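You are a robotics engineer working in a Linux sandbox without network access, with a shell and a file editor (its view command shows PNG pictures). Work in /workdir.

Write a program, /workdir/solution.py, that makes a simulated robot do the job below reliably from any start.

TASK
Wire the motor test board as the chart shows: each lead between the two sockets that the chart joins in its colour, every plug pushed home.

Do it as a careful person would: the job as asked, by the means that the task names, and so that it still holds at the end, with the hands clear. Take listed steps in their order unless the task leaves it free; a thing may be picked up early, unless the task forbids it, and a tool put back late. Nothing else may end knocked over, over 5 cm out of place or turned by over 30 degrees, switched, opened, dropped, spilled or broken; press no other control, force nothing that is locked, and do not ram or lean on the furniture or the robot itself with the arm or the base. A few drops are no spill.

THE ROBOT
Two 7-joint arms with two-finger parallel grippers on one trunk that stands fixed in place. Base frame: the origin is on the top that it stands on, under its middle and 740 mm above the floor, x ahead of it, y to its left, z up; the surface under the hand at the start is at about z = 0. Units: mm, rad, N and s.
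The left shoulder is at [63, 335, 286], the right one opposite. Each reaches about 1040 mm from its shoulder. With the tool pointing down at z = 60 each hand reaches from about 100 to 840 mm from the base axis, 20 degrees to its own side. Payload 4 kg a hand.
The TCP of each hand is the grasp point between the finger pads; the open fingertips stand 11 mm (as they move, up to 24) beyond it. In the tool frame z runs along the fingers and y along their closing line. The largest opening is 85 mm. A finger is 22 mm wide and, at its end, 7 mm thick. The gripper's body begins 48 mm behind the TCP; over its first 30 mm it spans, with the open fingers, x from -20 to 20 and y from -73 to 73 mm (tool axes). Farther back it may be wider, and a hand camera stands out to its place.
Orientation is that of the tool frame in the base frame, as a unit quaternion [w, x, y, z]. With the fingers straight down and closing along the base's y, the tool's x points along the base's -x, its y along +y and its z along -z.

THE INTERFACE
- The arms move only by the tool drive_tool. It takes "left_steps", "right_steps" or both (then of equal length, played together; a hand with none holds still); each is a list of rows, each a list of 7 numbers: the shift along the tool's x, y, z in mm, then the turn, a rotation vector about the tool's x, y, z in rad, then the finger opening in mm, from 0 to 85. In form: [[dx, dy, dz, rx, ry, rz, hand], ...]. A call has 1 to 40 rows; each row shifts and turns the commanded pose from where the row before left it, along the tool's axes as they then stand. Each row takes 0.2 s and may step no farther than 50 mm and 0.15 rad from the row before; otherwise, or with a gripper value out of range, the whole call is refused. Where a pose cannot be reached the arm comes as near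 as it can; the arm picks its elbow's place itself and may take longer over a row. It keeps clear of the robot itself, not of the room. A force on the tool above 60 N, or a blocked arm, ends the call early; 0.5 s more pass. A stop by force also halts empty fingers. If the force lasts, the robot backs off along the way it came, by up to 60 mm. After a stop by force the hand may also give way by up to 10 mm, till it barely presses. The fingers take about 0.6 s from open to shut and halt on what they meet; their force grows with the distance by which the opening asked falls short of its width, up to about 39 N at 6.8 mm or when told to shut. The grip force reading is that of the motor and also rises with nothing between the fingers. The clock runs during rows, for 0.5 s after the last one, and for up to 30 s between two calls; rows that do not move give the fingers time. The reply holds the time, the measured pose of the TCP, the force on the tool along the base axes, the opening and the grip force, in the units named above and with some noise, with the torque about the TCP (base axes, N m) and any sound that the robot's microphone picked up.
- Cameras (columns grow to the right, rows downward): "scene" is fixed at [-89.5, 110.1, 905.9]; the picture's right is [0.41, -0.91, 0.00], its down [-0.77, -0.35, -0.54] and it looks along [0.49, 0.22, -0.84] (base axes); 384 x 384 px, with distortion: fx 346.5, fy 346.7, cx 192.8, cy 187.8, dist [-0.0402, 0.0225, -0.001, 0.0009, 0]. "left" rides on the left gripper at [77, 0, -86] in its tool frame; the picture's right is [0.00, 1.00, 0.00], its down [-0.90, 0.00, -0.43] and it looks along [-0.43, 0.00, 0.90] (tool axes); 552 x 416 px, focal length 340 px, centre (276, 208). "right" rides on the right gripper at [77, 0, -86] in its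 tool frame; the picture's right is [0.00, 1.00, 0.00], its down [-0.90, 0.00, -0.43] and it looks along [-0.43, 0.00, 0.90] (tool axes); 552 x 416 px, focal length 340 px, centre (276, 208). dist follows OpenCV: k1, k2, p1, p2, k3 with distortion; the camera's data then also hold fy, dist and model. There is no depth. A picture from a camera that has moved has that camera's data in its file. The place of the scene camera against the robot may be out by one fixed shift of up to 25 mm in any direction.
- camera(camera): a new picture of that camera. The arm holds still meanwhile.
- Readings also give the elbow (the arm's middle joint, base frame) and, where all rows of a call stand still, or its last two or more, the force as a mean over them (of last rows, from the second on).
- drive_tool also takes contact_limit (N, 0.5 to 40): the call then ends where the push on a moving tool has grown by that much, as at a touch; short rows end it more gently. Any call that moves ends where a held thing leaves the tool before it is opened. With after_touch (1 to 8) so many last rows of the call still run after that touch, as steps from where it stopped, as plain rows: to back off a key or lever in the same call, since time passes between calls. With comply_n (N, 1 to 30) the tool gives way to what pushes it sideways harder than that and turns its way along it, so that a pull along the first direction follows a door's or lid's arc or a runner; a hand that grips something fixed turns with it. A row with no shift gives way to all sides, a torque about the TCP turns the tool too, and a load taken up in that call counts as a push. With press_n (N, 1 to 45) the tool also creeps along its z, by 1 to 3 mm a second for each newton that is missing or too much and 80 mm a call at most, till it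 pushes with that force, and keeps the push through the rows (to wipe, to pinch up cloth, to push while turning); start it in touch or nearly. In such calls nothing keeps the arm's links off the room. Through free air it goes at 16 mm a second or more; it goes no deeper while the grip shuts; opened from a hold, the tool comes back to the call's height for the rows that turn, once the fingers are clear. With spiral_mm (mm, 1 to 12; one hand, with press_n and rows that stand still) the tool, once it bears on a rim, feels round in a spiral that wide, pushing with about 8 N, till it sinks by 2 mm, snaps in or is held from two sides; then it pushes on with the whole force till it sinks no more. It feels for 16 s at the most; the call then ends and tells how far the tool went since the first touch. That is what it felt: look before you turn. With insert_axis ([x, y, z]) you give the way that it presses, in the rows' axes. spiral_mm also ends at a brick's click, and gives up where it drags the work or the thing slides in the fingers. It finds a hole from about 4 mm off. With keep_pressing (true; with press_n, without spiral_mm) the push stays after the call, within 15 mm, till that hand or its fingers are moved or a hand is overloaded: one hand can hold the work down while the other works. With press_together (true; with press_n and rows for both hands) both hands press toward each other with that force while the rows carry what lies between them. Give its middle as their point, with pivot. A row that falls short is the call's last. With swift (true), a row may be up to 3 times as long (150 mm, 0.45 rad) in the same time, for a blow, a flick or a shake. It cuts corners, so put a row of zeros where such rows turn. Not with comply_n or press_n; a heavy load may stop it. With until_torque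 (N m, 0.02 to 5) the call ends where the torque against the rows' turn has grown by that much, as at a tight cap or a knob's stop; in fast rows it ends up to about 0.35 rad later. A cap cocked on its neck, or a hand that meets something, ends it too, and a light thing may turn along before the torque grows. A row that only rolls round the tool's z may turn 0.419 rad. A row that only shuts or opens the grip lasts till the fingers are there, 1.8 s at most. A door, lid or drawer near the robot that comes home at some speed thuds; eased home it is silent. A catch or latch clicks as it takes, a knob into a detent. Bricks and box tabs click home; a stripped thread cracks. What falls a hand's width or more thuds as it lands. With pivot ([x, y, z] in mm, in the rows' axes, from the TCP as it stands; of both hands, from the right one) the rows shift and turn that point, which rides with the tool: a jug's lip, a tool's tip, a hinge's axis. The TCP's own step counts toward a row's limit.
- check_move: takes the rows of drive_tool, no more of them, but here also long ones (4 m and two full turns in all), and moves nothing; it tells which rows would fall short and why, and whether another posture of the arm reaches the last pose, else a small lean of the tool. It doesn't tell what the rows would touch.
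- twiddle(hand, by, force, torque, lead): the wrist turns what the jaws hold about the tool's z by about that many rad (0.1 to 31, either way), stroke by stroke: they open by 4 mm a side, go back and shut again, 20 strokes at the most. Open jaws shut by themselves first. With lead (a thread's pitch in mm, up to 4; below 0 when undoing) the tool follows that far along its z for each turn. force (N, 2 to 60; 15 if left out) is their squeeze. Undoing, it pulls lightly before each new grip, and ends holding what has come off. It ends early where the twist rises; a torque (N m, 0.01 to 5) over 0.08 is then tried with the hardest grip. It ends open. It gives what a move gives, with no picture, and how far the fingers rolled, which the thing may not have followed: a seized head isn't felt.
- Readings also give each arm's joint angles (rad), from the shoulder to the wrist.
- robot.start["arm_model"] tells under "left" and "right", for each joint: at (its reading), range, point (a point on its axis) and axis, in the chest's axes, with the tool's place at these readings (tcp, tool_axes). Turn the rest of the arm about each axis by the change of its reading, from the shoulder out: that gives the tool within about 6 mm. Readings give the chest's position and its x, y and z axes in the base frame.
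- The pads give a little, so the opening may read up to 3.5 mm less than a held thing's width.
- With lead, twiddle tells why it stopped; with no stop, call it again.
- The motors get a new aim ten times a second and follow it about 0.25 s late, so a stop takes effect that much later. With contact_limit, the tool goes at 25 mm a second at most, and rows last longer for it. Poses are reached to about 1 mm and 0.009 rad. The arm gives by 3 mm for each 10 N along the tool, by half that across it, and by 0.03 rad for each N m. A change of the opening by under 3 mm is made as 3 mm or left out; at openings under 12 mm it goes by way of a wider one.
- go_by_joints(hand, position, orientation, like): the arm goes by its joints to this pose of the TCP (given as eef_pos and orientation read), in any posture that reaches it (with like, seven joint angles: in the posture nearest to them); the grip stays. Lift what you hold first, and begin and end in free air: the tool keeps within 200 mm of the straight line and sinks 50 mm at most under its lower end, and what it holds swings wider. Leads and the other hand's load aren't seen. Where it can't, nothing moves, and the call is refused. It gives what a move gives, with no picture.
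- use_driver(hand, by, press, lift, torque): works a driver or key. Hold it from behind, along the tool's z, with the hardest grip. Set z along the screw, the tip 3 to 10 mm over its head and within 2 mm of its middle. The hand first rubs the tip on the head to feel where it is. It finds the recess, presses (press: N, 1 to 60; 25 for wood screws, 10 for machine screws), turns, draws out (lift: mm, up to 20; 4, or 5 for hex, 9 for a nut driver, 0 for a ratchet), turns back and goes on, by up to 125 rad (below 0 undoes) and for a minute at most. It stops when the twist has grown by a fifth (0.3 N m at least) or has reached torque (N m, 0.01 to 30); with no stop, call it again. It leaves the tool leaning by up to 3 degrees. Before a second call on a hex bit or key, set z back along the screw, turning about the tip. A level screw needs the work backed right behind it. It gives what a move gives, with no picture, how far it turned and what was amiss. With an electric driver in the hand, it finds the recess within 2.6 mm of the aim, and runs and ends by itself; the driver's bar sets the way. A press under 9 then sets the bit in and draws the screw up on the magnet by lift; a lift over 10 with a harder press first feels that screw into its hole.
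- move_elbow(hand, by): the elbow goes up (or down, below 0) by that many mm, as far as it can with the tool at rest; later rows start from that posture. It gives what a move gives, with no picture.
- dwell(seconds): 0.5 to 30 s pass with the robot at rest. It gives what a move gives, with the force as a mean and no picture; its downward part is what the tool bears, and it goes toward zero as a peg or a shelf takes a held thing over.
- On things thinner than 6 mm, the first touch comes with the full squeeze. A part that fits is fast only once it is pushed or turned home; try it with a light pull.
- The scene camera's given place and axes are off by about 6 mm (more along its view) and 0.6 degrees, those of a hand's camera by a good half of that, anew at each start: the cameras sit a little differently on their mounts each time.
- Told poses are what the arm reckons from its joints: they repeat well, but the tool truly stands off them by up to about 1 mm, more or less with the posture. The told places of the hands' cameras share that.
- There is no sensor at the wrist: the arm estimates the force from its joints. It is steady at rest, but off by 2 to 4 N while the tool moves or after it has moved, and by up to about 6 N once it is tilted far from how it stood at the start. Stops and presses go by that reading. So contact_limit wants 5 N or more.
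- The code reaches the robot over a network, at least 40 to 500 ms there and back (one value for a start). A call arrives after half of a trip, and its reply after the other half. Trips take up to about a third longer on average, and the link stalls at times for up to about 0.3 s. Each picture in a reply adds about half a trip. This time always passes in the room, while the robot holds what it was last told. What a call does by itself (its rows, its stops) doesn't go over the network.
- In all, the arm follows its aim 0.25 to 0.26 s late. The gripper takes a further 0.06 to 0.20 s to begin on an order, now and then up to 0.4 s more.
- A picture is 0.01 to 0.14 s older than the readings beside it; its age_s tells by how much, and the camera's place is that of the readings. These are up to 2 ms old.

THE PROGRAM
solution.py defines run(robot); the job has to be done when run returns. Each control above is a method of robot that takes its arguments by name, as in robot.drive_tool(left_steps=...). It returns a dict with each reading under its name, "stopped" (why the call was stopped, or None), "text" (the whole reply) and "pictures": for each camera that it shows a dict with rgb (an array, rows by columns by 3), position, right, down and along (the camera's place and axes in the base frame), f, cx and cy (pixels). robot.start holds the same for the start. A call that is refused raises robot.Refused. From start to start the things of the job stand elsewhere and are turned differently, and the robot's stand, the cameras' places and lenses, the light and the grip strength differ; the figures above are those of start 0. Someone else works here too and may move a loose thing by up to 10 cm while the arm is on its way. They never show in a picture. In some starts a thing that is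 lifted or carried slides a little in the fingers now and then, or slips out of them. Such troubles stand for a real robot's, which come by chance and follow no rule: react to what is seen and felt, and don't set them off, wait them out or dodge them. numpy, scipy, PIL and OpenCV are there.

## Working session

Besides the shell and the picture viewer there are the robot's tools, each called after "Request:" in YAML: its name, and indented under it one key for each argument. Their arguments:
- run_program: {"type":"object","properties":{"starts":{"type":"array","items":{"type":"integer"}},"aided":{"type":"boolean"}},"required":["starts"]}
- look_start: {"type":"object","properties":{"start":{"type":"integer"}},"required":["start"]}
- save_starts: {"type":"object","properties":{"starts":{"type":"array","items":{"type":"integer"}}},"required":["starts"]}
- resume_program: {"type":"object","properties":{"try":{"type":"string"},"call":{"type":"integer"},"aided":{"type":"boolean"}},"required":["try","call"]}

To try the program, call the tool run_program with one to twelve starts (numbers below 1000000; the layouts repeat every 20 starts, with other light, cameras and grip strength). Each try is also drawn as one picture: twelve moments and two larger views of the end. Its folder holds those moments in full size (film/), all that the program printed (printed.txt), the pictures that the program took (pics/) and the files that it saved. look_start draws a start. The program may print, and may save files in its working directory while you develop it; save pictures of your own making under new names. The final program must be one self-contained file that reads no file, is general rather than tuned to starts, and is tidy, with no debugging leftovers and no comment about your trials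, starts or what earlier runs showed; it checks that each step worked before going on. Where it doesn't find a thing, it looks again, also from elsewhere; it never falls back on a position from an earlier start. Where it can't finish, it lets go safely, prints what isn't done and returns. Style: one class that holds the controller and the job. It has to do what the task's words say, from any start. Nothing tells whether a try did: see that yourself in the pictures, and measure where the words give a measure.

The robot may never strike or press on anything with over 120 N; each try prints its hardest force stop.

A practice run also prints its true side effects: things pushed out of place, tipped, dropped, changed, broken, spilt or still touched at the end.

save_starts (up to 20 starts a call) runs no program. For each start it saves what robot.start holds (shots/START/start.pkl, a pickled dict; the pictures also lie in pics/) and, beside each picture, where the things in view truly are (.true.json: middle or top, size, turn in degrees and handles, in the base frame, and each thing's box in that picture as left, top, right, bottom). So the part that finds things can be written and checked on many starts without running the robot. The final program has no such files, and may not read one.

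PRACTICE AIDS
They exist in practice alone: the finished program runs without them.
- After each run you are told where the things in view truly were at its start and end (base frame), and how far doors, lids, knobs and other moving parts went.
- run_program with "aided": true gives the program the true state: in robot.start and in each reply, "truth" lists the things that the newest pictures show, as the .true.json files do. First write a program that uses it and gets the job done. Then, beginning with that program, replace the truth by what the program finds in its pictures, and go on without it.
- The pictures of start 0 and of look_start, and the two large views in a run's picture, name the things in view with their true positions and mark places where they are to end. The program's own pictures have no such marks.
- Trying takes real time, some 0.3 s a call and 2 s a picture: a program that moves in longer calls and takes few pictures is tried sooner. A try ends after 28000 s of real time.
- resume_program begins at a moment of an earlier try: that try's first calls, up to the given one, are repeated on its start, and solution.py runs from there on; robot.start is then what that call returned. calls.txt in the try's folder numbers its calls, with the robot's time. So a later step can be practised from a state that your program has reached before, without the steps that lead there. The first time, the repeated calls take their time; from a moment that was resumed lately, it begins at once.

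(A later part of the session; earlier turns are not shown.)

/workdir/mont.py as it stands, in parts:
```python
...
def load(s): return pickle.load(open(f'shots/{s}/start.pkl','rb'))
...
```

```bash
cd /workdir; for f in dev/src/*.py; do echo "=== $f"; cat $f; done; echo; cat dev/lib0.py; cat dev/kin.py; cat dev/cal.py
```

```text
=== dev/src/00_head.py
"""Wire the motor test board as its chart shows.

A plug that lies flat cannot be pushed into an upright socket with the grip that
picked it up, so each lead is passed between the hands: one lifts it by a plug,
the other takes the plug that hangs down, then the first lets go and takes its
own plug again as it hangs. Both plugs, now held pin down, are set in and pushed home.
"""
import itertools
from types import SimpleNamespace

import cv2
import numpy as np
from scipy import ndimage
from scipy.optimize import least_squares
from scipy.spatial.transform import Rotation

HANDS = ("left", "right")
OTHER = {"left": "right", "right": "left"}
UP = np.array([0.0, 0.0, 1.0])

# The board, in its own frame: x away from the user, y to the left (mm).
BOARD_TOP = 26.0
BOARD_HALF = np.array([120.0, 130.0])
SOCKET_RADIUS = 8.0
SOCKETS = {
    "COM": (40, 100), "LOW": (40, 60), "MED": (40, 20), "HIGH": (40, -20),
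    "RUN": (40, -60), "START": (40, -100), "N": (-30, 105), "3": (-30, 52),
    "2": (-30, 17), "1": (-30, -18), "A": (-30, -70), "B": (-30, -105),
    "L": (-85, 105), "IN": (-85, 52),
}
SOCKET_XY = np.array(list(SOCKETS.values()), float)
# What stands on it, as boxes (low corner, high corner): itself, motor, shaft, switch, capacitor.
BOARD_BOXES = np.array([
    [[-120, -130, 0], [120, 130, BOARD_TOP]], [[63, -27, 0], [124, 25, 86]],
    [[80, -62, 0], [107, -27, 69]], [[-100, -23, 0], [-69, 23, 43]],
    [[-101, -106, 0], [-69, -67, 46]]], float)

# The hand camera's place in the tool frame, and how far its view is turned from the fingers.
CAMERA_AT = np.array([77.0, 0.0, -86.0])
CAMERA_TURN = np.radians(25.5)
=== dev/src/10_geom.py


class Trouble(Exception):
    """A step did not work out."""


def unit(v):
    v = np.asarray(v, float)
    return v / np.linalg.norm(v)


def wrap(angle):
    return (angle + np.pi) % (2 * np.pi) - np.pi


def heading(angle):
    return np.array([np.cos(angle), np.sin(angle), 0.0])


def bearing(v):
    return np.arctan2(v[1], v[0])


def turned(vector):
    """The rotation matrix of a rotation vector."""
    return cv2.Rodrigues(np.asarray(vector, float))[0]


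def turn_of(matrix):
    return Rotation.from_matrix(matrix).as_rotvec()


def frame(z, x):
    """Axes (as columns) with this z, and x as near to the given one as can be."""
    z = unit(z)
    x = unit(x - z * (z @ x))
    return np.column_stack([x, np.cross(z, x), z])


def leaning(azimuth, lean=0.0):
    """Tool axes with the camera towards azimuth and the wrist leant that way from upright."""
    side = heading(azimuth)
    return frame(-UP * np.cos(lean) - side * np.sin(lean), side)


def project(view, points):
    local = (np.asarray(points, float) - view.position) @ view.axes
    return view.centre + view.f * local[..., :2] / np.maximum(local[..., 2:], 1e-6)


def ray(view, pixels):
    flat = (np.asarray(pixels, float) - view.centre) / view.f
    return np.concatenate([flat, np.ones_like(flat[..., :1])], -1) @ view.axes.T


def on_level(view, pixels, z):
    way = ray(view, pixels)
    return view.position + way * (z - view.position[2]) / way[..., 2:]


def sample(image, pixels, outside=0.0):
    """The image's values at pixels of any shape."""
    flat = np.clip(pixels, -9, 9999).reshape(-1, 2).astype(np.float32)
    padded = np.resize(flat, (-(-len(flat) // 512), 512, 2))
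    values = cv2.remap(image, padded[..., 0], padded[..., 1], cv2.INTER_LINEAR,
                       borderValue=(outside,) * 4)
    values = values.reshape(-1, *image.shape[2:])[:len(flat)]
    return values.reshape(pixels.shape[:-1] + image.shape[2:])


def in_picture(view, pixels, border=1):
    size = np.array(view.rgb.shape[1::-1])
    return np.all((pixels >= border) & (pixels <= size - 1 - border), -1)


def corrected(view, error):
    """The view as taken by a camera that sits off its told place (mm) and axes (mrad)."""
    return SimpleNamespace(**{**vars(view), "position": view.told_position + view.told_axes @ error[:3],
                              "axes": view.told_axes @ turned(error[3:] / 1000)})


def view_of(picture, hand):
    axes = np.column_stack([picture[k] for k in ("right", "down", "along")]).astype(float)
    position = np.array(picture["position"], float)
    return SimpleNamespace(hand=hand, rgb=np.asarray(picture["rgb"], np.float32), f=picture["f"],
                           centre=np.array([picture["cx"], picture["cy"]]) - 0.5,
                           position=position, axes=axes, told_position=position, told_axes=axes)
=== dev/src/20_board.py


def socket_spots(view):
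    """Where dark discs of a socket's size lie at the height of the board's face."""
    step = 1.5
    xs, ys = np.arange(-50, 900, step), np.arange(-550, 750, step)
    grid = np.stack([*np.meshgrid(xs, ys), np.full((len(ys), len(xs)), BOARD_TOP)], -1)
    pixels = project(view, grid)
    level = np.log(sample(view.rgb.mean(2), pixels) + 10)
    steps = []
    for angle in np.arange(12) * np.pi / 6:
        way = heading(angle)[1::-1] / step
        inner, outer = (np.roll(level, np.round(-way * r).astype(int), (0, 1)) for r in (5.5, 11.0))
        steps.append(outer - inner)
    score = ndimage.uniform_filter(np.sort(steps, 0)[1:5].mean(0), 2) * in_picture(view, pixels, 6)
    peaks = (score == ndimage.maximum_filter(score, 11)) & (score > 0.35)
    return grid[peaks][np.argsort(-score[peaks])[:30], :2]


def match_board(spots):
    """The board's (x, y, yaw) that explains most spots, and how many it explains."""
    best, found = 0, None
    model, seen = SOCKET_XY @ [1, 1j], spots @ [1, 1j]
    for a, b in itertools.combinations(seen, 2):
        if abs(b - a) < 60:
            continue
        spans = model[None] - model[:, None]
        for i, j in zip(*np.nonzero(np.abs(np.abs(spans) - abs(b - a)) < 2 + 0.03 * abs(b - a))):
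            turn = (b - a) / spans[i, j]
            gaps = np.abs((a + (model - model[i]) * turn)[:, None] - seen)
            hit = gaps.min(1) < 4
            if hit.sum() > best:
                own, other = model[hit], seen[gaps.argmin(1)[hit]]
                yaw = np.angle(np.vdot(own - own.mean(), other - other.mean()))
                middle = other.mean() - own.mean() * np.exp(1j * yaw)
                best, found = hit.sum(), np.array([middle.real, middle.imag, yaw])
    return found, best


def socket_pixel(view, near):
    """The pixel of the middle of the socket near this point, from its rim; None if unclear."""
    grey = view.rgb.mean(2)
    angles = np.arange(32) * np.pi / 16
    ways = np.column_stack([np.cos(angles), np.sin(angles), 0 * angles])
    terms = np.column_stack([ways[:, :2], np.ones(32)])
    middle = np.array(near, float)
    for span in (4.0, 2.5, 2.0):
        radii = SOCKET_RADIUS + np.linspace(-span, span, 25)
        pixels = project(view, middle + ways[:, None] * radii[:, None])
        if not in_picture(view, pixels).all():
            return None
        profile = sample(grey, pixels)
        rise = np.maximum(np.diff(profile), 0) ** 2
        rim = rise @ (radii[1:] + radii[:-1]) / 2 / (rise.sum(1) + 1e-6)
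        good = profile[:, -1] > 1.3 * profile[:, 2]
        for _ in range(3):
            if good.sum() < 18:
                return None
            fit = np.linalg.lstsq(terms[good], rim[good], rcond=None)[0]
            miss = np.abs(rim - terms @ fit)
            good &= miss < max(0.3, 2.5 * np.median(miss[good]))
        middle[:2] += fit[:2]
    if good.sum() < 20 or miss[good].mean() > 0.3 or abs(fit[2] - SOCKET_RADIUS) > 0.8:
        return None
    return project(view, middle)


def on_board(board, points):
    """Points of the board's frame in the base frame."""
    return np.asarray(points, float) @ turned(UP * board[2]).T + [board[0], board[1], 0]


def to_board(board, points):
    return (np.asarray(points, float) - [board[0], board[1], 0]) @ turned(UP * board[2])


def socket_places(board):
    return on_board(board, np.column_stack([SOCKET_XY, np.full(len(SOCKET_XY), BOARD_TOP)]))

import time, pickle, json
import numpy as np, cv2
from scipy.spatial.transform import Rotation as Rot

def unit(v):
    v=np.asarray(v,float); return v/np.linalg.norm(v)
def q2R(q): return Rot.from_quat([q[1],q[2],q[3],q[0]]).as_matrix()
def R2q(R):
    x,y,z,w=Rot.from_matrix(R).as_quat(); return [float(w),float(x),float(y),float(z)]
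def frame(z,x):
    z=unit(z); x=np.asarray(x,float); x=unit(x-z*(x@z)); return np.column_stack([x,np.cross(z,x),z])
DOWN=np.array([0,0,-1.]); UP=-DOWN
class Dev:
    def __init__(s,robot):
        s.r=robot; s.last=robot.start; s.n=0
        s.open={h:min(85.,robot.start[h+'_gripper_width']) for h in('left','right')}
        s.t0=time.time()
    def pose(s,h): return np.array(s.last[h+'_eef_pos'],float),q2R(s.last[h+'_orientation'])
    def note(s,rep,tag=''):
        s.last=rep; s.n+=1
        print(f"[{s.n}] {tag} t={rep['t']} wall={time.time()-s.t0:.1f} stop={rep['stopped']} pics={list(rep.get('pictures',{}))}")
        for h in('left','right'):
            print('    ',h[0],rep[h+'_eef_pos'],rep[h+'_orientation'],'F',rep[h+'_force'],'w',rep[h+'_gripper_width'],rep[h+'_gripper_force'])
        return rep
    def rows(s,h,way,step=40,turn=0.13,n=None):
        p,R=s.pose(h); out=[]
        for (p1,R1,w) in way:
            p1=np.asarray(p1,float)
            rv=Rot.from_matrix(R.T@R1).as_rotvec()
            k=n or max(1,int(np.ceil(max(np.linalg.norm(p1-p)/step,np.linalg.norm(rv)/turn))))
            dp=(p1-p)/k; dR=Rot.from_rotvec(rv/k).as_matrix()
            for i in range(k):
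                out.append([*map(float,R.T@dp),*map(float,rv/k),float(w)]); R=R@dR
            p,R=p1,R1
        return out
    def go(s,h,p,R=None,w=None,step=40,turn=.13,**kw):
        if R is None: R=s.pose(h)[1]
        if w is not None: s.open[h]=w
        rows=s.rows(h,[(p,R,s.open[h])],step,turn)
        for i in range(0,len(rows),40):
            rep=s.note(s.r.drive_tool(**{h+'_steps':rows[i:i+40]},**kw),f'go {h} {np.round(p,1)}')
        return rep
    def grip(s,h,w,n=1):
        s.open[h]=w
        return s.note(s.r.drive_tool(**{h+'_steps':[[0,0,0,0,0,0,float(w)]]*n}),f'grip {h} {w}')
    def joints(s,h,p,R,like=None):
        kw={} if like is None else dict(like=list(map(float,like)))
        return s.note(s.r.go_by_joints(hand=h,position=list(map(float,p)),orientation=R2q(R),**kw),f'joints {h}')
    def pic(s,c,name=None):
        rep=s.r.camera(camera=c); s.last=rep if 'left_eef_pos' in rep else s.last
        if name: pickle.dump(rep,open(name+'.pkl','wb'))
        print('pic',c,name,f"wall={time.time()-s.t0:.1f}")
        return rep['pictures'][c]
def lean(az,g):
    """tool leaning by g towards azimuth az, camera on the low side"""
    u=np.array([np.cos(az),np.sin(az),0]); return frame(-u*np.sin(g)+DOWN*np.cos(g),u)
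def plugs(d,col,cam='scene'):
    d.pic(cam); out=[t for t in d.last['truth'] if t['name']==col+' plug']
    print('   truth',[(t['centre'],t.get('yaw'),t.get('tilt')) for t in out]); return out
def both(d,L,Rr,step=30,turn=.12,**kw):
    n=1
    for h,(p1,R1) in (('left',L),('right',Rr)):
        p,R=d.pose(h); n=max(n,int(np.ceil(max(np.linalg.norm(np.array(p1)-p)/step,Rot.from_matrix(R.T@R1).magnitude()/turn))))
    rep=d.r.drive_tool(left_steps=d.rows('left',[(*L,d.open['left'])],n=n),right_steps=d.rows('right',[(*Rr,d.open['right'])],n=n),**kw)
    d.note(rep,'both'); print('    q',rep['left_joint angles'],rep['right_joint angles']); return rep
class Arm:
    def __init__(s,start,h):
        m=start['arm_model'][h]; C=np.array(start['chest axes']).T; o=np.array(start['chest position'])
        s.at=np.array(m['at']); s.lim=np.array(m['range']); s.pt=np.array(m['point'])@C.T+o
        s.ax=np.array([unit(C@a) for a in m['axis']]); s.tcp=C@m['tcp']+o
        u,_,v=np.linalg.svd(C@np.array(m['tool_axes']).T); s.R0=u@v
        s.shoulder=s.pt[1]
    def fk(s,q):
        Rs=Rot.from_rotvec(s.ax*(q-s.at)[:,None]).as_matrix(); R=np.eye(3); t=np.zeros(3); P=np.empty((7,3)); A=np.empty((7,3))
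        for i in range(7):
            P[i]=R@s.pt[i]+t; A[i]=R@s.ax[i]; R=R@Rs[i]; t=P[i]-R@s.pt[i]
        return R@s.tcp+t,R@s.R0,P,A
    def ik(s,p,R,q,q3=0.,n=40):
        q=np.array(q,float)
        for it in range(n):
            t,Rt,P,A=s.fk(q)
            e=np.r_[(p-t)/300,Rot.from_matrix(R@Rt.T).as_rotvec(),q3-q[2]]
            if np.abs(e).max()<2e-3: return q
            J=np.vstack([np.cross(A,t-P).T/300,A.T,np.eye(7)[2]])
            dq=np.linalg.solve(J.T@J+1e-4*np.eye(7),J.T@e); q+=dq/max(1,np.abs(dq).max()/.5)
        return None
    def solve(s,p,R,q3=0.):
        w=p-R[:,2]*310-s.shoulder; q=s.at.copy()
        q[0]=s.ax[0][2]*0; best=None
        for q7 in(-2,0,2):
            q=np.array([0,.4,q3,1.4,0,1.3,q7],float)
            t=s.fk(q)[2][5]-s.shoulder
            q[0]=s.ax[0][2]*((np.arctan2(w[1],w[0])-np.arctan2(t[1],t[0])+np.pi)%(2*np.pi)-np.pi)
            r=s.ik(p,R,q,q3)
            if r is not None: return (r+np.pi)%(2*np.pi)-np.pi
from scipy.optimize import least_squares
np.set_printoptions(precision=2,suppress=True,linewidth=150)
S=np.array([[40,100],[40,60],[40,20],[40,-20],[40,-60],[40,-100],[-30,105],[-30,52],[-30,17],[-30,-18],[-30,-70],[-30,-105],[-85,105],[-85,52]],float)
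def proj(p,X):
    d=np.asarray(X,float)-p['position']; z=d@p['along']
    return np.stack([p['cx']+p['f']*(d@p['right'])/z,p['cy']+p['f']*(d@p['down'])/z],-1)
def rim(p,X,r=8.):
    g=p['rgb'].astype(np.float32).mean(2); th=np.linspace(0,2*np.pi,32,endpoint=False); U=np.c_[np.cos(th),np.sin(th),0*th]; X=X.copy()
    for span in(4.,2.,1.5):
        rr=r+np.linspace(-span,span,25); uv=proj(p,X+U[:,None]*rr[None,:,None]).astype(np.float32)
        if uv.min()<1 or uv[...,0].max()>550 or uv[...,1].max()>414: return None
        v=cv2.remap(g,uv[...,0],uv[...,1],cv2.INTER_CUBIC); d=np.maximum(np.diff(v,axis=1),0)**2
        e=(d*(rr[1:]+rr[:-1])/2).sum(1)/(d.sum(1)+1e-6); ok=(v[:,-1]>1.5*v[:,2])
        if ok.sum()<22: return None
        for k in range(3):
            A=np.c_[U[:,:2],np.ones(32)]; s=np.linalg.lstsq(A[ok],e[ok],rcond=None)[0]; res=e-A@s; ok&=np.abs(res)<max(.3,2.5*np.median(np.abs(res[ok])))
        X[:2]+=s[:2]
    if ok.sum()<22 or res[ok].std()>.3: return None
    return X,s[2]
def corr(p,c):
    R=np.column_stack([p['right'],p['down'],p['along']]); q=dict(p); q['position']=p['position']+R@c[:3]; R=R@Rot.from_rotvec(c[3:6]/1000).as_matrix()
    q['right'],q['down'],q['along']=R.T; q['f']=p['f']*(1+c[6]/1000); return q
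def pts(x):
    c,s=np.cos(x[17]/1000),np.sin(x[17]/1000); Q=S
    return np.c_[x[14]+c*Q[:,0]-s*Q[:,1],x[15]+s*Q[:,0]+c*Q[:,1],np.full(14,x[16])]
def ba(ps,b):
    x=np.r_[np.zeros(14),b]
    for it in range(3):
        obs=[]
        for k,h in enumerate(ps):
            for j,p in enumerate(ps[h]):
                q=corr(p,x[7*k:7*k+7]); o=[(i,rim(q,X)) for i,X in enumerate(pts(x))]; o=[(i,r) for i,r in o if r]
                if o: obs.append((k,p,[i for i,r in o],np.array([proj(q,r[0]) for i,r in o])))
        def res(x,parts=False):
            X=pts(x); r=[(proj(corr(p,x[7*k:7*k+7]),X[ii])-uv).ravel()/.5 for k,p,ii,uv in obs]
            if parts: return r
            pr=np.array([3.5,3.5,3.5,6,6,6,10]*2)
            return np.concatenate(r+[x[:14]/pr])
        x=least_squares(res,x,loss='soft_l1').x
        print(x[:7],x[7:14],x[14:18])
    print([(len(r)//2,round(float(r.std()*.5),2)) for r in res(x,True)])
    return x
```

```bash
cd /workdir; ls runs/00[3-7]*/ ; cat dev/mo.py dev/geo.py dev/ortho.py; cat dev/e3.py dev/e4.py dev/e5.py; python -c "
import pickle
s=pickle.load(open('shots/3/start.pkl','rb'))
print(s.keys()); print(s['arm_model']); print({k:v for k,v in s['pictures']['left'].items() if k!='rgb'}); print({k:v for k,v in s['pictures']['scene'].items() if k!='rgb'})"
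```

```text
runs/003_start3/:
board.pkl
board2.pkl
board3.pkl
calls.txt
chart.pkl
film
film.png
gripped.pkl
lift300.pkl
lift300r.pkl
lift300r2.pkl
lift80.pkl
lift80r.pkl
other.pkl
pics
plug100.pkl
plug40.pkl
plugtouch.pkl
printed.txt
s.pkl
solution.py

runs/004_start3/:
calls.txt
film
film.png
hang1.pkl
hang2.pkl
hang3.pkl
hangb1.pkl
hangb2.pkl
held1.pkl
held1l.pkl
held2.pkl
heldhang.pkl
over.pkl
overr.pkl
pics
printed.txt
s1.pkl
s2.pkl
s3.pkl
s4.pkl
solution.py

runs/005_start3/:
cal_left-90.pkl
cal_left0.pkl
cal_left180.pkl
cal_left90.pkl
cal_right-90.pkl
cal_right0.pkl
cal_right180.pkl
cal_right90.pkl
calls.txt
film
film.png
hang2.pkl
hang3.pkl
hangb2.pkl
held1.pkl
held2.pkl
over.pkl
overr.pkl
pics
printed.txt
s2.pkl
s4.pkl
sb0.pkl
sb1.pkl
sb10.pkl
sb11.pkl
sb12.pkl
sb13.pkl
sb2.pkl
sb3.pkl
sb4.pkl
sb5.pkl
sb6.pkl
sb7.pkl
sb8.pkl
sb9.pkl
solution.py
sw0.pkl
sw1.pkl
sw10.pkl
sw11.pkl
sw12.pkl
sw13.pkl
sw2.pkl
sw3.pkl
sw4.pkl
sw5.pkl
sw6.pkl
sw7.pkl
sw8.pkl
sw9.pkl
x.npy

runs/006_start3/:
above.pkl
calls.txt
film
film.png
flat.pkl
in.pkl
in2.pkl
in5.pkl
in8.pkl
inl.pkl
pics
printed.txt
solution.py
sp.pkl

runs/007_start3/:
arch.pkl
archl.pkl
calls.txt
film
film.png
hand_back.pkl
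hand_back2.pkl
hand_front.pkl
hand_side.pkl
hand_side2.pkl
pics
printed.txt
rel.pkl
solution.py
t-5.pkl
t0.pkl
t10.pkl
t15.pkl
t5.pkl
import sys,cv2,numpy as np,pickle,os
# montage: out cols scale files...
out=sys.argv[1]; cols=int(sys.argv[2]); sc=float(sys.argv[3]); ims=[]
for f in sys.argv[4:]:
    if f.endswith('.pkl'):
        im=list(pickle.load(open(f,'rb'))['pictures'].values())[0]['rgb'][:,:,::-1]
    else: im=cv2.imread(f)
    im=cv2.resize(im,(int(552*sc),int(416*sc)),interpolation=cv2.INTER_CUBIC if sc>=1 else cv2.INTER_AREA).copy()
    cv2.putText(im,os.path.basename(f)[:-4],(4,14),0,.5,(0,255,255),1); ims.append(im)
while len(ims)%cols: ims.append(np.zeros_like(ims[0]))
cv2.imwrite(out,np.vstack([np.hstack(ims[i:i+cols]) for i in range(0,len(ims),cols)]))
import pickle,numpy as np,cv2
def P(f): return list(pickle.load(open(f,'rb'))['pictures'].values())[0]
def ray(p,u,v):
    d=p['along']+p['right']*(u-p['cx'])/p['f']+p['down']*(v-p['cy'])/p['f']; return d/np.linalg.norm(d)
def onz(p,u,v,z):
    d=ray(p,u,v); return p['position']+d*(z-p['position'][2])/d[2]
def proj(p,X):
    d=np.asarray(X,float)-p['position']; z=d@p['along']
    return np.stack([p['cx']+p['f']*(d@p['right'])/z,p['cy']+p['f']*(d@p['down'])/z],-1)
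def tri(obs):
    A=np.zeros((3,3));b=np.zeros(3)
    for p,u,v in obs:
        d=ray(p,u,v);M=np.eye(3)-np.outer(d,d);A+=M;b+=M@p['position']
    return np.linalg.solve(A,b)
def blobs(p):
    g=p['rgb'].max(2); m=(g<110).astype(np.uint8)
    cs,_=cv2.findContours(m,cv2.RETR_LIST,cv2.CHAIN_APPROX_NONE); out=[]
    for c in cs:
        if len(c)<25: continue
        (x,y),(a,b),t=cv2.fitEllipse(c); A=cv2.contourArea(c)
        if a>12 and abs(A/(np.pi*a*b/4)-1)<.04 and a/b>.5: out.append((x,y,a,b))
    return out
from geo import *
from scipy.spatial.transform import Rotation as Rot
def corr(p,c):
    R=np.column_stack([p['right'],p['down'],p['along']]); q=dict(p); q['position']=p['position']+R@c[:3]; R=R@Rot.from_rotvec(c[3:6]/1000).as_matrix()
    q['right'],q['down'],q['along']=R.T; return q
def ortho(p,O,U,V,ur,vr,s=2.,grid=20,gam=.55):
    u=np.arange(ur[0],ur[1],1/s); v=np.arange(vr[0],vr[1],1/s)
    X=np.asarray(O,float)+u[None,:,None]*np.asarray(U,float)+v[:,None,None]*np.asarray(V,float); uv=proj(p,X).astype(np.float32)
    im=cv2.remap(p['rgb'],uv[...,0],uv[...,1],cv2.INTER_CUBIC); im=(255*(im/255.)**gam).astype(np.uint8)[:,:,::-1].copy(); ov=im.copy()
    for a in range(int(np.ceil(ur[0]/grid))*grid,ur[1],grid):
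        x=int((a-ur[0])*s); cv2.line(ov,(x,0),(x,9999),(0,255,0),1); cv2.putText(im,str(a),(x-8,10),0,.35,(0,0,255),1)
    for a in range(int(np.ceil(vr[0]/grid))*grid,vr[1],grid):
        y=int((a-vr[0])*s); cv2.line(ov,(0,y),(9999,y),(0,255,0),1); cv2.putText(im,str(a),(0,y+3),0,.35,(0,0,255),1)
    return cv2.addWeighted(im,.75,ov,.25,0)
if __name__=='__main__':
    x=np.load('../runs/005_start3/x.npy'); c=x[:7]
    a=ortho(corr(P('../runs/007_start3/hand_side2.pkl'),c),[330.2,120,260],[1,0,0],[0,0,-1],(-90,130),(-260,40))
    b=ortho(corr(P('../runs/007_start3/hand_front.pkl'),c),[330.2,120,260],[1,0,0],[0,0,-1],(-90,90),(-260,40))
    b2=ortho(corr(P('../runs/007_start3/hand_back.pkl'),c),[330.2,120,260],[1,0,0],[0,0,-1],(-80,80),(-110,40),s=4,grid=10)
    m=ortho(corr(P('../runs/003_start3/board.pkl'),c),[281.5,-49.6,26+62],[0,-1,0],[-1,0,0],(-80,80),(-140,10),s=2,gam=1)
    m2=ortho(corr(P('../runs/003_start3/board.pkl'),c),[281.5,-49.6,26+15],[0,-1,0],[-1,0,0],(-20,140),(0,150),s=2,gam=1)
    cv2.imwrite('../view/a.png',np.hstack([a,b,b2,np.vstack([m,m2])]))
    f=['board','other','lift300r','board2']; ps=[corr(P(f'../runs/003_start3/{n}.pkl'),c) for n in f]
    B=np.array([281.5,-49.6,0])
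    # motor top corners seen in two views
    for o in ([(0,243,279),(2,(932-598)/1.7+130+0,332/1.7+96)],): pass
def run(robot):
    d=Dev(robot); D=np.radians; arm={h:Arm(robot.start,h) for h in('left','right')}
    def J(h,p,R):
        q=arm[h].solve(np.array(p,float),R); rep=d.joints(h,p,R,q); print('    q',q,rep[h+'_joint angles']); return rep
    def tr(col='blue'):
        out=[t for t in d.last['truth'] if t['name']==col+' plug']
        print('   truth',d.last['t'],[(t['centre'],t.get('yaw'),t.get('tilt')) for t in out]); return out
    def dw(s): d.last=robot.dwell(seconds=s)
    ps={'right':[],'left':[]}; B=np.array([280,-50,27.])
    for h,azs,park in(('right',(180,90,0,-90),[300,-330,300]),('left',(180,-90,0,90),[300,300,300])):
        for az in azs:
            R=lean(D(az),D(0)); u=np.array([np.cos(D(az)),np.sin(D(az)),0])
            p=B+[0,0,190]+u*(-10); J(h,p,R); ps[h].append(d.pic(h,f'cal_{h}{az}'))
        J(h,park,R)
    x=ba(ps,[280.5,-50,27,0]); np.save('x.npy',x); X=pts(x)
    c=np.array([483,123,6.]); pin=unit([483-245,-9,0])
    R=frame(DOWN,pin); d.open['left']=28; d.grip('left',28)
    J('left',c+[0,0,150],R)
    d.go('left',c-4*pin+[0,0,20],R,step=20)
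    d.grip('left',0)
    d.go('left',c+[-100,0,360],R,step=30)
    RL=lean(D(80),0); RR=lean(D(-90),D(25))
    d.open['right']=45; d.grip('right',45)
    J('right',[280,-150,200],RR)
    both(d,([280,40,370],RL),([280,-130,190],RR))
    for i in range(14): d.pic('right',f'sw{i}'); dw(.5); t=tr()
    c=np.array(min(t,key=lambda t:t['centre'][2])['centre'])
    T=c+[0,0,5]-RR[:,2]*16
    d.go('right',T+[0,-40,10],RR); d.pic('right','hang2')
    d.go('right',T,RR,step=15); d.pic('right','hang3')
    d.grip('right',0); d.pic('right','held1'); tr()
    both(d,([280,20,200],RL),([280,-60,330],lean(D(-90),D(10))))
    d.pic('scene','s2'); tr()
    d.grip('left',45)
    RL=lean(D(90),D(25))
    both(d,([280,100,220],RL),d.pose('right'))
    for i in range(14): d.pic('left',f'sb{i}'); dw(.5); t=tr()
    c=np.array(min(t,key=lambda t:t['centre'][2])['centre']); T=c+[0,0,5]-RL[:,2]*16
    d.go('left',T+[0,40,10],RL); d.pic('left','hangb2')
    d.go('left',T,RL,step=15)
    d.grip('left',0); d.pic('left','held2'); tr()
    Sx=X[6]; off=np.array([0,0,25+5.])
    both(d,(Sx+off-RL[:,2]*16+[0,0,20],RL),(Sx+[30,-120,80],RR))
    d.pic('left','over'); d.pic('right','overr'); d.pic('scene','s4'); dw(.5); t=tr(); print(X)
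def run(robot):
    d=Dev(robot); D=np.radians; d.open={'left':0,'right':0}
    def tr(col='blue'):
        out=[t for t in d.last['truth'] if t['name']==col+' plug']
        print('   truth',d.last['t'],[(t['centre'],t.get('yaw'),t.get('tilt')) for t in out]); return out
    p,R=d.pose('right'); off=p-np.array([281.0,-54.0,85.0-25])
    S1=np.array([251.47,-67.55,25.5])
    def st(p,**kw):
        rows=d.rows('right',[(p,R,0)],step=kw.pop('step',10))
        rep=d.last=robot.drive_tool(right_steps=rows,**kw)
        print('tip',np.round(np.array(rep['right_eef_pos'])-off-S1,1),'F',rep['right_force'],rep['stopped'],[l for l in rep['text'].split('\n') if 'ound' in l or 'click' in l])
    st(S1+off+[14,0,8]); st(S1+off+[14,0,-4],contact_limit=6,step=1); tr(); d.pic('right','flat')
    st(S1+off+[14,0,5]); st(S1+off+[0,0,3]); d.pic('right','above')
    print('steps')
    for k in range(11):
        rep=d.last=robot.drive_tool(right_steps=[[*map(float,R.T@[0,0,-2.]),0,0,0,0],[0]*7,[0]*7])
        print('tip',np.round(np.array(rep['right_eef_pos'])-off-S1,1),'F',rep['right_force'],rep['stopped'],[l for l in rep['text'].split('\n') if 'ound' in l or 'click' in l]); tr()
        if k in(2,5,8): d.pic('right',f'in{k}')
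    print(rep['text'])
    d.pic('right','in'); d.pic('left','inl')
    for k in range(8):
        rep=d.last=robot.drive_tool(right_steps=[[*map(float,R.T@[0,0,3.]),0,0,0,0],[0]*7,[0]*7])
        print('tip',np.round(np.array(rep['right_eef_pos'])-off-S1,1),'F',rep['right_force'],rep['stopped']); tr()
    for e in ([1.5,0],[-1.5,0],[0,1.5],[0,-1.5],[3,0],[0,3]):
        print('offset',e)
        st(S1+off+[*e,4]); st(S1+off+[*e,-7],contact_limit=12,step=1); st(S1+off+[*e,4])
    print('spiral')
    st(S1+off+[2.5,2.5,1])
    rep=d.last=robot.drive_tool(right_steps=[[0]*7]*3,press_n=30,spiral_mm=6,insert_axis=list(map(float,R.T@DOWN)))
    print(rep['text']); print(np.array(rep['right_eef_pos'])-off-S1); tr(); d.pic('right','sp')
def run(robot):
    d=Dev(robot); D=np.radians; d.open={'left':0,'right':0}; arm={h:Arm(robot.start if 'arm_model' in robot.start else pickle.load(open('/workdir/shots/3/start.pkl','rb')),h) for h in('left','right')}
    def tr(col='blue'):
        out=[t for t in d.last['truth'] if t['name']==col+' plug']
        print('   truth',d.last['t'],[(t['centre'],t.get('yaw'),t.get('tilt')) for t in out]); return out
    p,R0=d.pose('right'); tip=R0.T@(np.array([281.3,-54.0,85.0-29.5])-p)
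    S1=np.array([321.6,-29.7,26])
    both(d,([340,75,120],lean(D(60),D(20))),(S1+[0,0,15]-R0@tip,R0))
    def st(t,R,**kw):
        rows=d.rows('right',[(t-R@tip,R,0)],step=kw.pop('step',10))
        rep=d.last=robot.drive_tool(right_steps=rows,**kw); show(rep)
    def show(rep):
        p,R=d.pose('right'); print('tip',np.round(p+R@tip-S1,1),'F',rep['right_force'],rep['right_ft_torque'],(rep['stopped'] or '')[:30],rep['right_joint angles'][2:6])
    for a in(0,5,-5,10,15):
        print('tilt',a); R=R0@Rot.from_rotvec([0,D(a),0]).as_matrix()
        st(S1+[0,0,6],R); st(S1+[0,0,2],R); tr()
        st(S1+[0,0,-16],R,contact_limit=6,step=2)
        rep=d.last=robot.drive_tool(right_steps=[[0]*7]*10,press_n=25,insert_axis=list(map(float,R.T@DOWN))) ; show(rep); tr(); d.pic('right',f't{a}')
        if a==15: break
        st(S1+[0,0,8],R,step=4); tr()
    d.grip('right',26); tr(); p,R=d.pose('right'); d.go('right',p+[0,-30,90]); tr(); d.pic('right','rel')
    d.go('right',[330,-200,200],lean(D(-90),D(25)),w=60)
    # left plug into socket 3
    p,R=d.pose('left'); t=[t for t in tr() if t['centre'][2]>60][0]; c=R.T@(np.array(t['centre'])-p)
    R=lean(D(50),D(0))@Rot.from_rotvec([0,0,0]).as_matrix(); R=lean(D(50),D(5)); S3=np.array([251.7,2.4,26])
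    d.go('left',S3+[0,0,36]-R@c,R); tr()
    d.go('left',S3+[0,0,14]-R@c,R,contact_limit=6,step=2); tr()
    rep=d.last=robot.drive_tool(left_steps=[[0]*7]*3,press_n=25,spiral_mm=6,insert_axis=list(map(float,R.T@DOWN))); print(rep['text'][-400:]); tr()
    d.grip('left',26); p,R=d.pose('left'); d.go('left',p+[0,0,120]); tr(); d.pic('right','arch'); d.pic('left','archl')
    d.go('left',[330,120,260],lean(D(0),0),w=12)
    d.go('right',[330,-130,330],frame([0,1,-.45],[0,-.45,-1])); d.pic('right','hand_side')
    d.go('left',[330,120,260],lean(D(80),0),w=26); d.pic('right','hand_back')
    d.go('right',[330,-130,430],frame([0,1,-.45],[0,-.45,-1])); d.pic('right','hand_back2')
    d.go('left',[330,120,260],lean(D(0),0),w=26); d.pic('right','hand_side2')
    d.go('left',[330,120,260],lean(D(-90),0),w=26); d.pic('right','hand_front')
dict_keys(['stopped', 'text', 't', 'left_eef_pos', 'left_orientation', 'left_force', 'left_ft_torque', 'left_gripper_width', 'left_gripper_force', 'left_joint angles', 'left_elbow', 'right_eef_pos', 'right_orientation', 'right_force', 'right_ft_torque', 'right_gripper_width', 'right_gripper_force', 'right_joint angles', 'right_elbow', 'chest position', 'chest axes', 'pictures', 'arm_model'])
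{'left': {'at': [-0.05829, 0.26389, -0.57823, 1.60692, 0.14765, 1.31493, 2.59949], 'range': [[-3.05433, 3.05433], [-2.19911, 2.19911], [-3.05433, 3.05433], [0.03491, 2.53073], [-3.05433, 3.05433], [-2.04204, 2.04204], [-3.05433, 3.05433]], 'point': [[60.0, 330.0, -128.3], [59.7, 335.4, 0.0], [114.1, 344.9, 203.1], [165.8, 342.6, 407.1], [335.6, 233.1, 355.3], [423.3, 180.1, 328.5], [423.2, 180.0, 161.0]], 'axis': [[0.0, 0.0, -1.0], [-0.0582, 0.9983, 0.0], [0.2604, 0.0152, 0.9654], [0.478, 0.8667, -0.1425], [0.829, -0.4988, -0.2531], [0.5155, 0.8569, -0.0001], [-0.0001, -0.0001, -1.0]], 'slides': [False, False, False, False, False, False, False], 'tcp': [423.1, 179.9, 19.0], 'tool_axes': [[-1.0, -0.0004, 0.0001], [-0.0004, 1.0, -0.0001], [-0.0001, -0.0001, -1.0]]}, 'right': {'at': [-0.70791, 0.52412, -1.34984, 1.45613, 0.51068, 1.55858, 2.52584], 'range': [[-3.05433, 3.05433], [-2.19911, 2.19911], [-3.05433, 3.05433], [0.03491, 2.53073], [-3.05433, 3.05433], [-2.04204, 2.04204], [-3.05433, 3.05433]], 'point': [[60.0, -330.0, -128.3], [56.5, -334.1, 0.0], [132.4, -407.4, 182.2], [209.2, -471.3, 367.4], [376.3, -346.6, 368.5], [462.7, -285.4, 367.4], [463.0, -285.1, 200.0]], 'axis': [[0.0, 0.0, 1.0], [0.6503, 0.7597, 0.0], [-0.3802, 0.3255, -0.8657], [-0.4991, 0.7158, 0.4883], [-0.817, -0.5765, 0.0099], [-0.5765, 0.8171, -0.0005], [-0.0022, -0.001, 1.0]], 'slides': [False, False, False, False, False, False, False], 'tcp': [463.3, -284.9, 57.9], 'tool_axes': [[-1.0, 0.0012, -0.0022], [0.0012, 1.0, 0.001], [0.0022, 0.001, -1.0]]}}
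{'position': array([345.7, 180.8, 391. ]), 'right': array([-3.e-04,  1.e+00,  9.e-04]), 'down': array([ 9.029e-01, -1.000e-04,  4.298e-01]), 'along': array([ 0.4298,  0.001 , -0.9029]), 'f': 339.5, 'cx': 276.0, 'cy': 208.0, 'age_s': 0.044}
{'position': array([ -41.5,  -69.2, 1011.6]), 'right': array([ 0.2228, -0.9749,  0.    ]), 'down': array([-0.9073, -0.2074, -0.3658]), 'along': array([ 0.3566,  0.0815, -0.9307]), 'f': 371.4, 'cx': 192.8, 'cy': 187.8, 'fy': 371.6, 'dist': array([-0.0402,  0.0225, -0.001 ,  0.0009,  0.    ]), 'model': 'radial', 'age_s': 0.042}
```

View /workdir/start0/pics/000_scene.png

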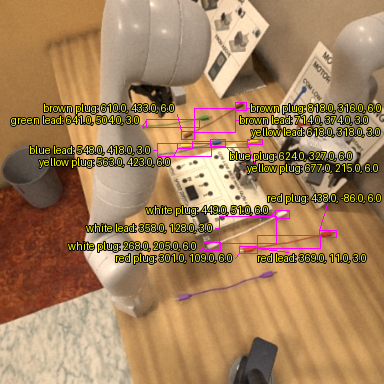

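```bash
cd /workdir; python dev/mo.py view/a.png 3 1 runs/003_start3/{chart,plug100,plug40}.pkl runs/005_start3/{sw13,hang2,hang3,held1,sb13,hangb2}.pkl; python dev/mo.py view/b.png 3 1 runs/005_start3/{held2,over,overr,cal_left0}.pkl runs/006_start3/{above,in}.pkl runs/007_start3/{arch,archl,rel}.pkl
```

```text
(no output)
```

View /workdir/view/a.png

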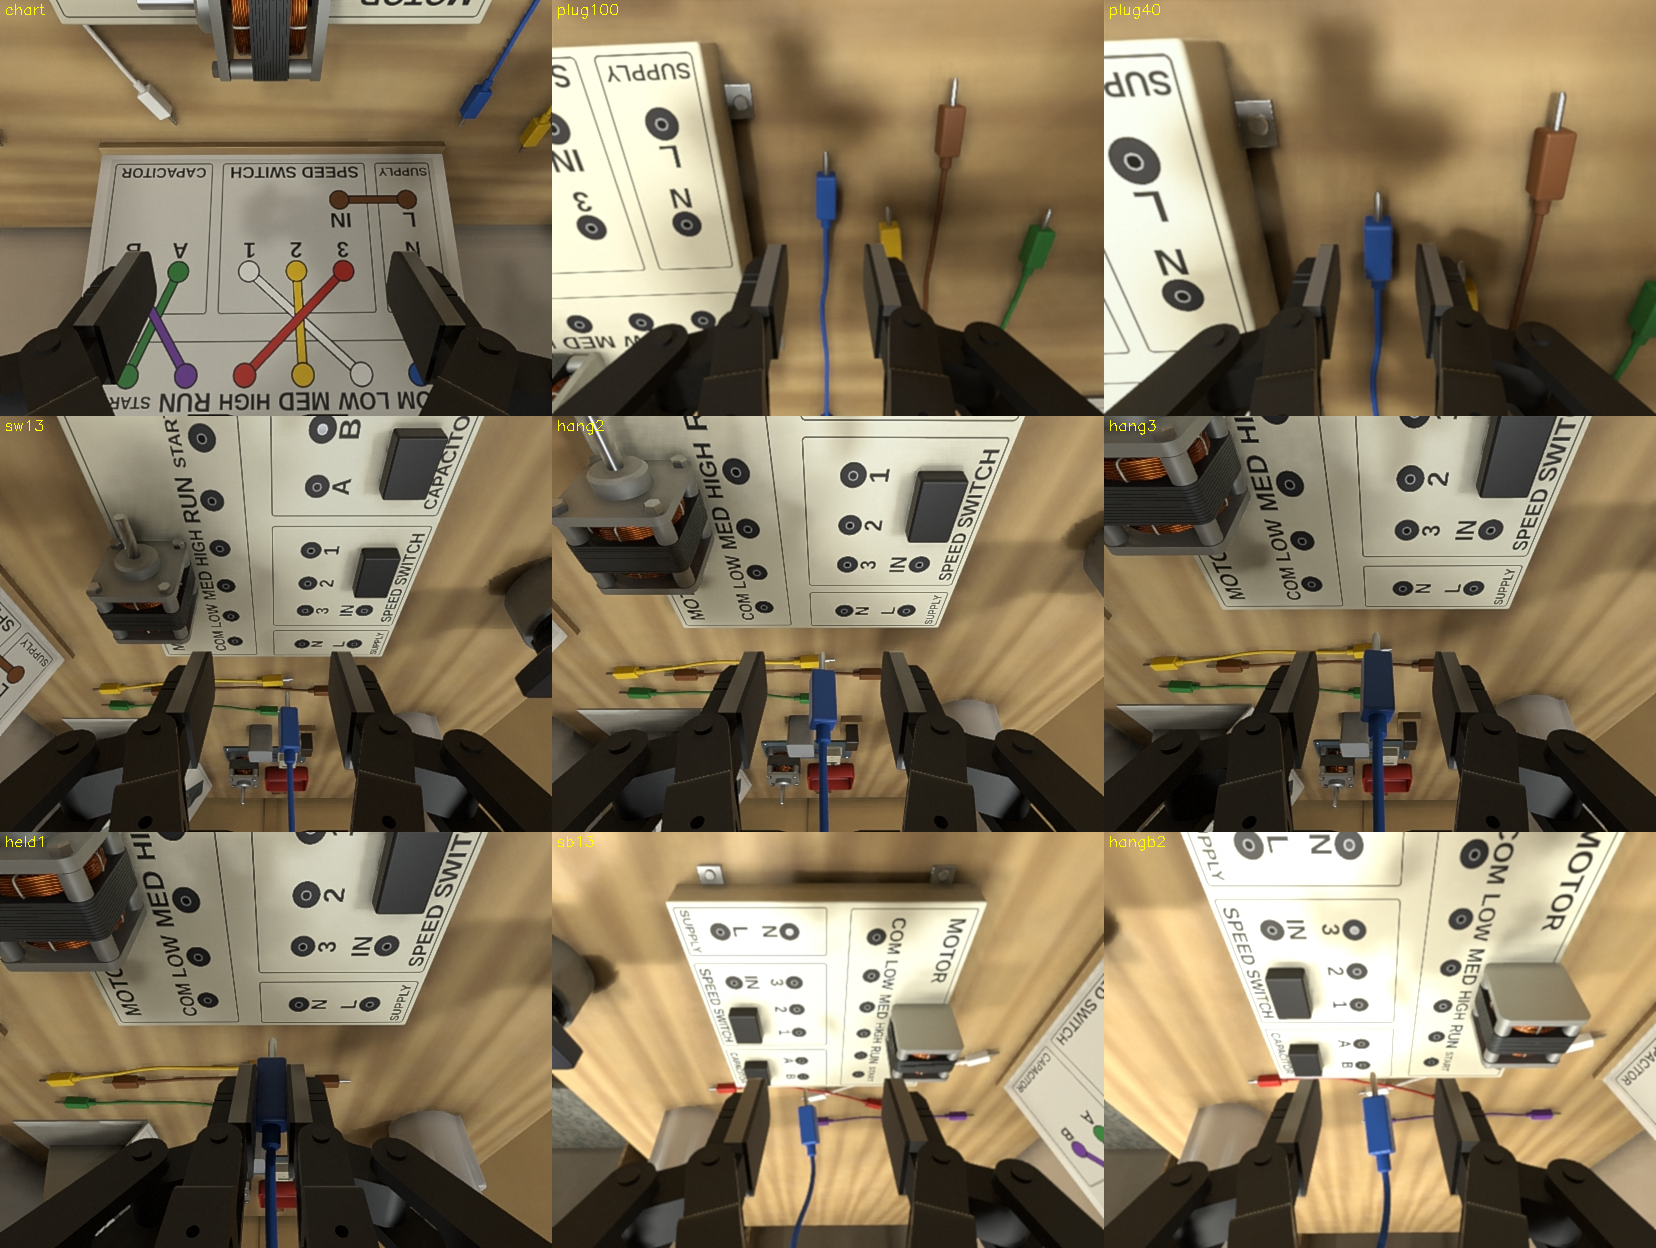

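View /workdir/view/b.png

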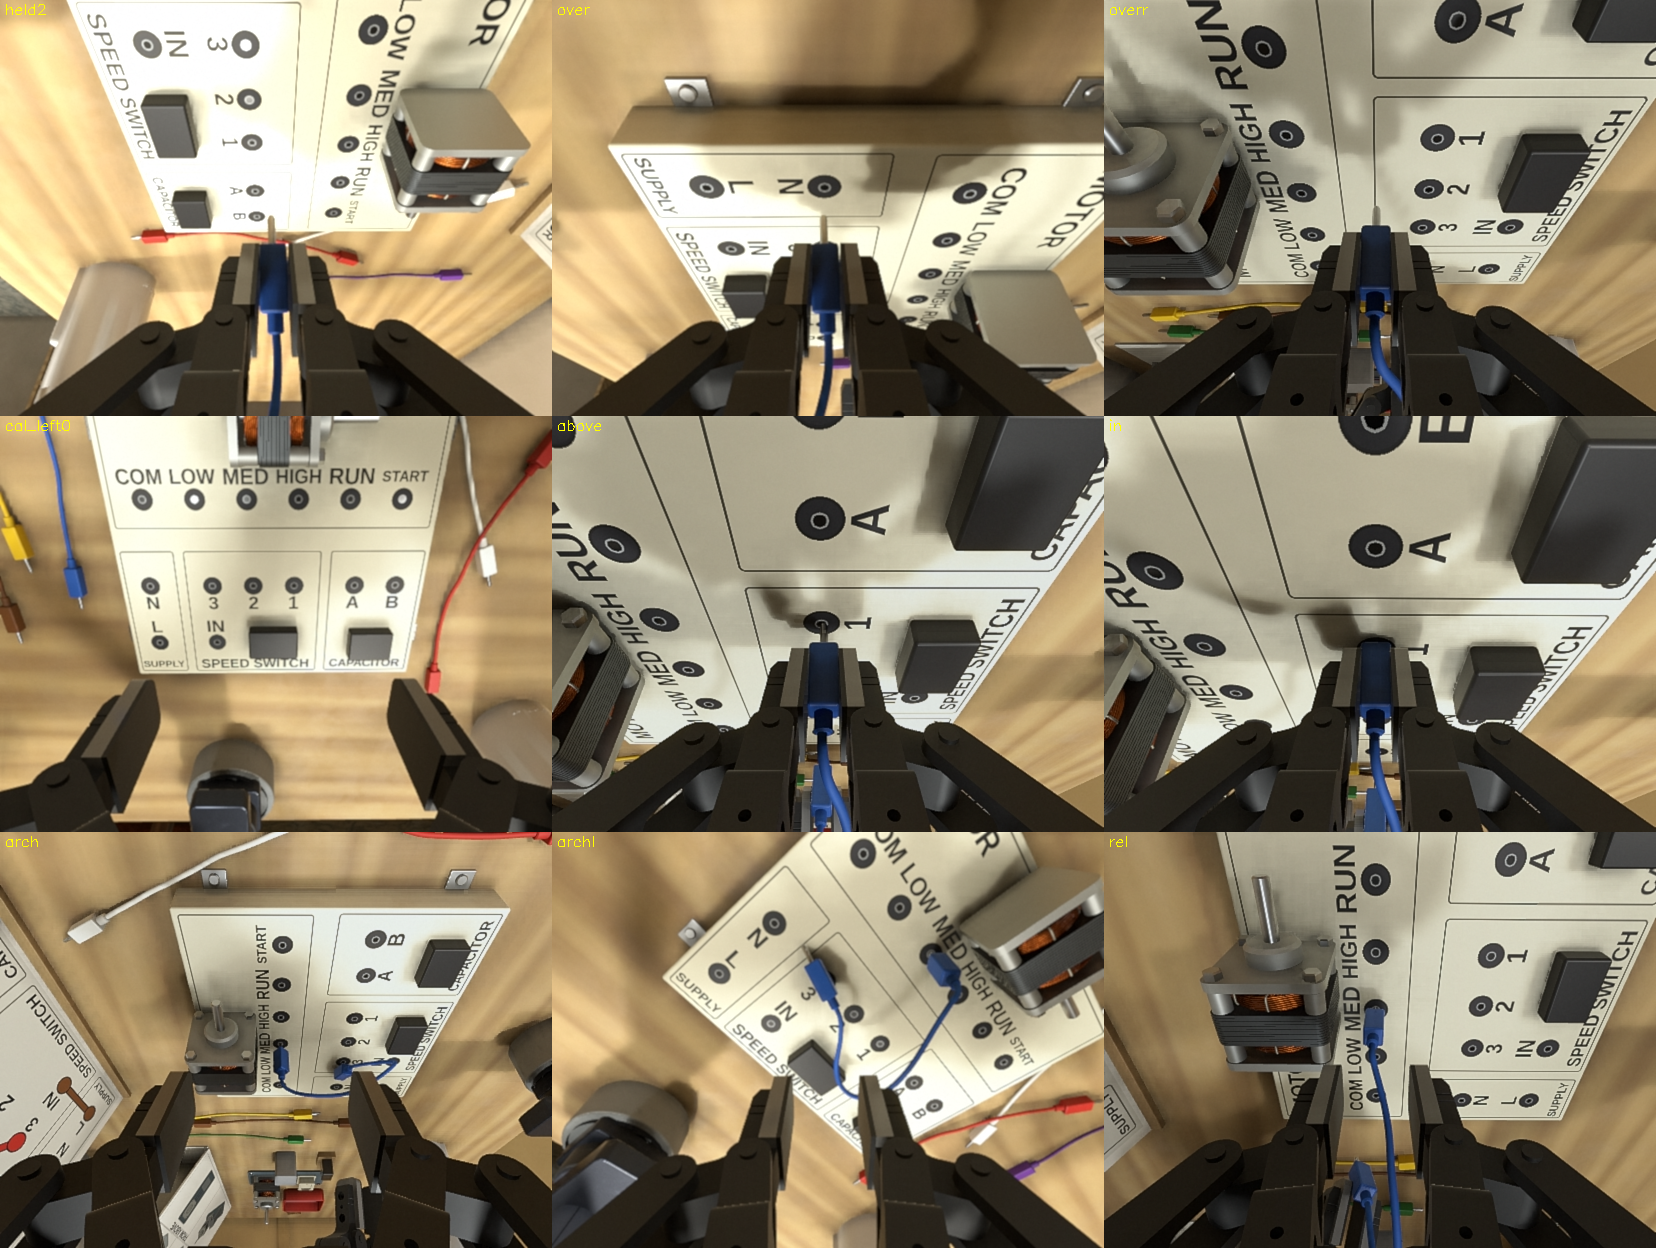

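```bash
cd /workdir; cat dev/t_board.py; python dev/t_board.py | cut -c1-200; python - <<'E'
import json,glob,collections
c=collections.Counter()
for f in glob.glob('shots/*/pics/*.true.json'):
    j=json.load(open(f)); 
    for t in (j if isinstance(j,list) else j['things']): c[t['name']]+=1
print(c)
j=json.load(open(sorted(glob.glob('shots/3/pics/*.true.json'))[0])); print(json.dumps(j)[:1200])
E
```

```text
import glob,pickle,time
for f in sorted(glob.glob('src/[012]*.py')): exec(open(f).read())
np.set_printoptions(precision=1,suppress=True,linewidth=150)
for s in range(20):
    d=pickle.load(open(f'../shots/{s}/start.pkl','rb')); o=[]
    for h in HANDS:
        v=view_of(d['pictures'][h],h); t=time.time(); sp=socket_spots(v); b,n=match_board(sp)
        o.append(f"{h[0]} {len(sp)} {n} {None if b is None else b*[1,1,57.3]} {time.time()-t:.1f}s")
    print(s,o)
Counter({'brown plug': 120, 'blue plug': 117, 'white plug': 114, 'yellow plug': 114, 'red plug': 114, 'blue lead': 60, 'brown lead': 60, 'yellow lead': 60, 'red lead': 60, 'green lead': 60, 'white lead': 57, 'green plug': 18, 'purple lead': 3, 'purple plug': 3})
{"time_s": 0.0, "things": [{"name": "blue lead", "centre": [364.0, 127.0, 3.0], "corners": [[268.0, 131.0, 6.0], [460.0, 124.0, 6.0], [460.0, 124.0, 6.0], [268.0, 131.0, 6.0]], "top_z": 6.0, "box": [218, 0, 227, 153]}, {"name": "blue plug", "centre": [245.0, 132.0, 6.0], "size": [12.0, 12.0, 50.0], "yaw": 88.0, "tilt": 90, "foot_top_z": [0.0, 12.0]}, {"name": "blue plug", "centre": [483.0, 123.0, 6.0], "size": [12.0, 12.0, 50.0], "yaw": 88.0, "tilt": 90, "foot_top_z": [0.0, 12.0], "box": [220, 152, 232, 192]}, {"name": "brown lead", "centre": [328.0, 202.0, 3.0], "corners": [[232.0, 203.0, 6.0], [232.0, 203.0, 6.0], [424.0, 203.0, 6.0], [424.0, 203.0,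 6.0]], "top_z": 6.0, "box": [291, 0, 296, 121]}, {"name": "brown plug", "centre": [209.0, 203.0, 6.0], "size": [12.0, 12.0, 50.0], "yaw": 90.0, "tilt": 90, "foot_top_z": [0.0, 12.0]}, {"name": "brown plug", "centre": [447.0, 203.0, 6.0], "size": [12.0, 12.0, 50.0], "yaw": 90.0, "tilt": 90, "foot_top_z": [0.0, 12.0], "box": [287, 121, 298, 163]}, {"name": "white lead", "centre": [374.0, -197.0, 3.0], "corners": [[286.0, -235.0, 6.0], [286.0, -235.0, 6.0], [462.0, -158.0, 6.0], [462.0, -158.0, 6.0]], "top_z": 6.0}, {"name": "white plug"Traceback (most recent call last):
  File "/workdir/dev/t_board.py", line 3, in <module>
    np.set_printoptions(precision=1,suppress=True,linewidth=150)
    ^^
NameError: name 'np' is not defined
```

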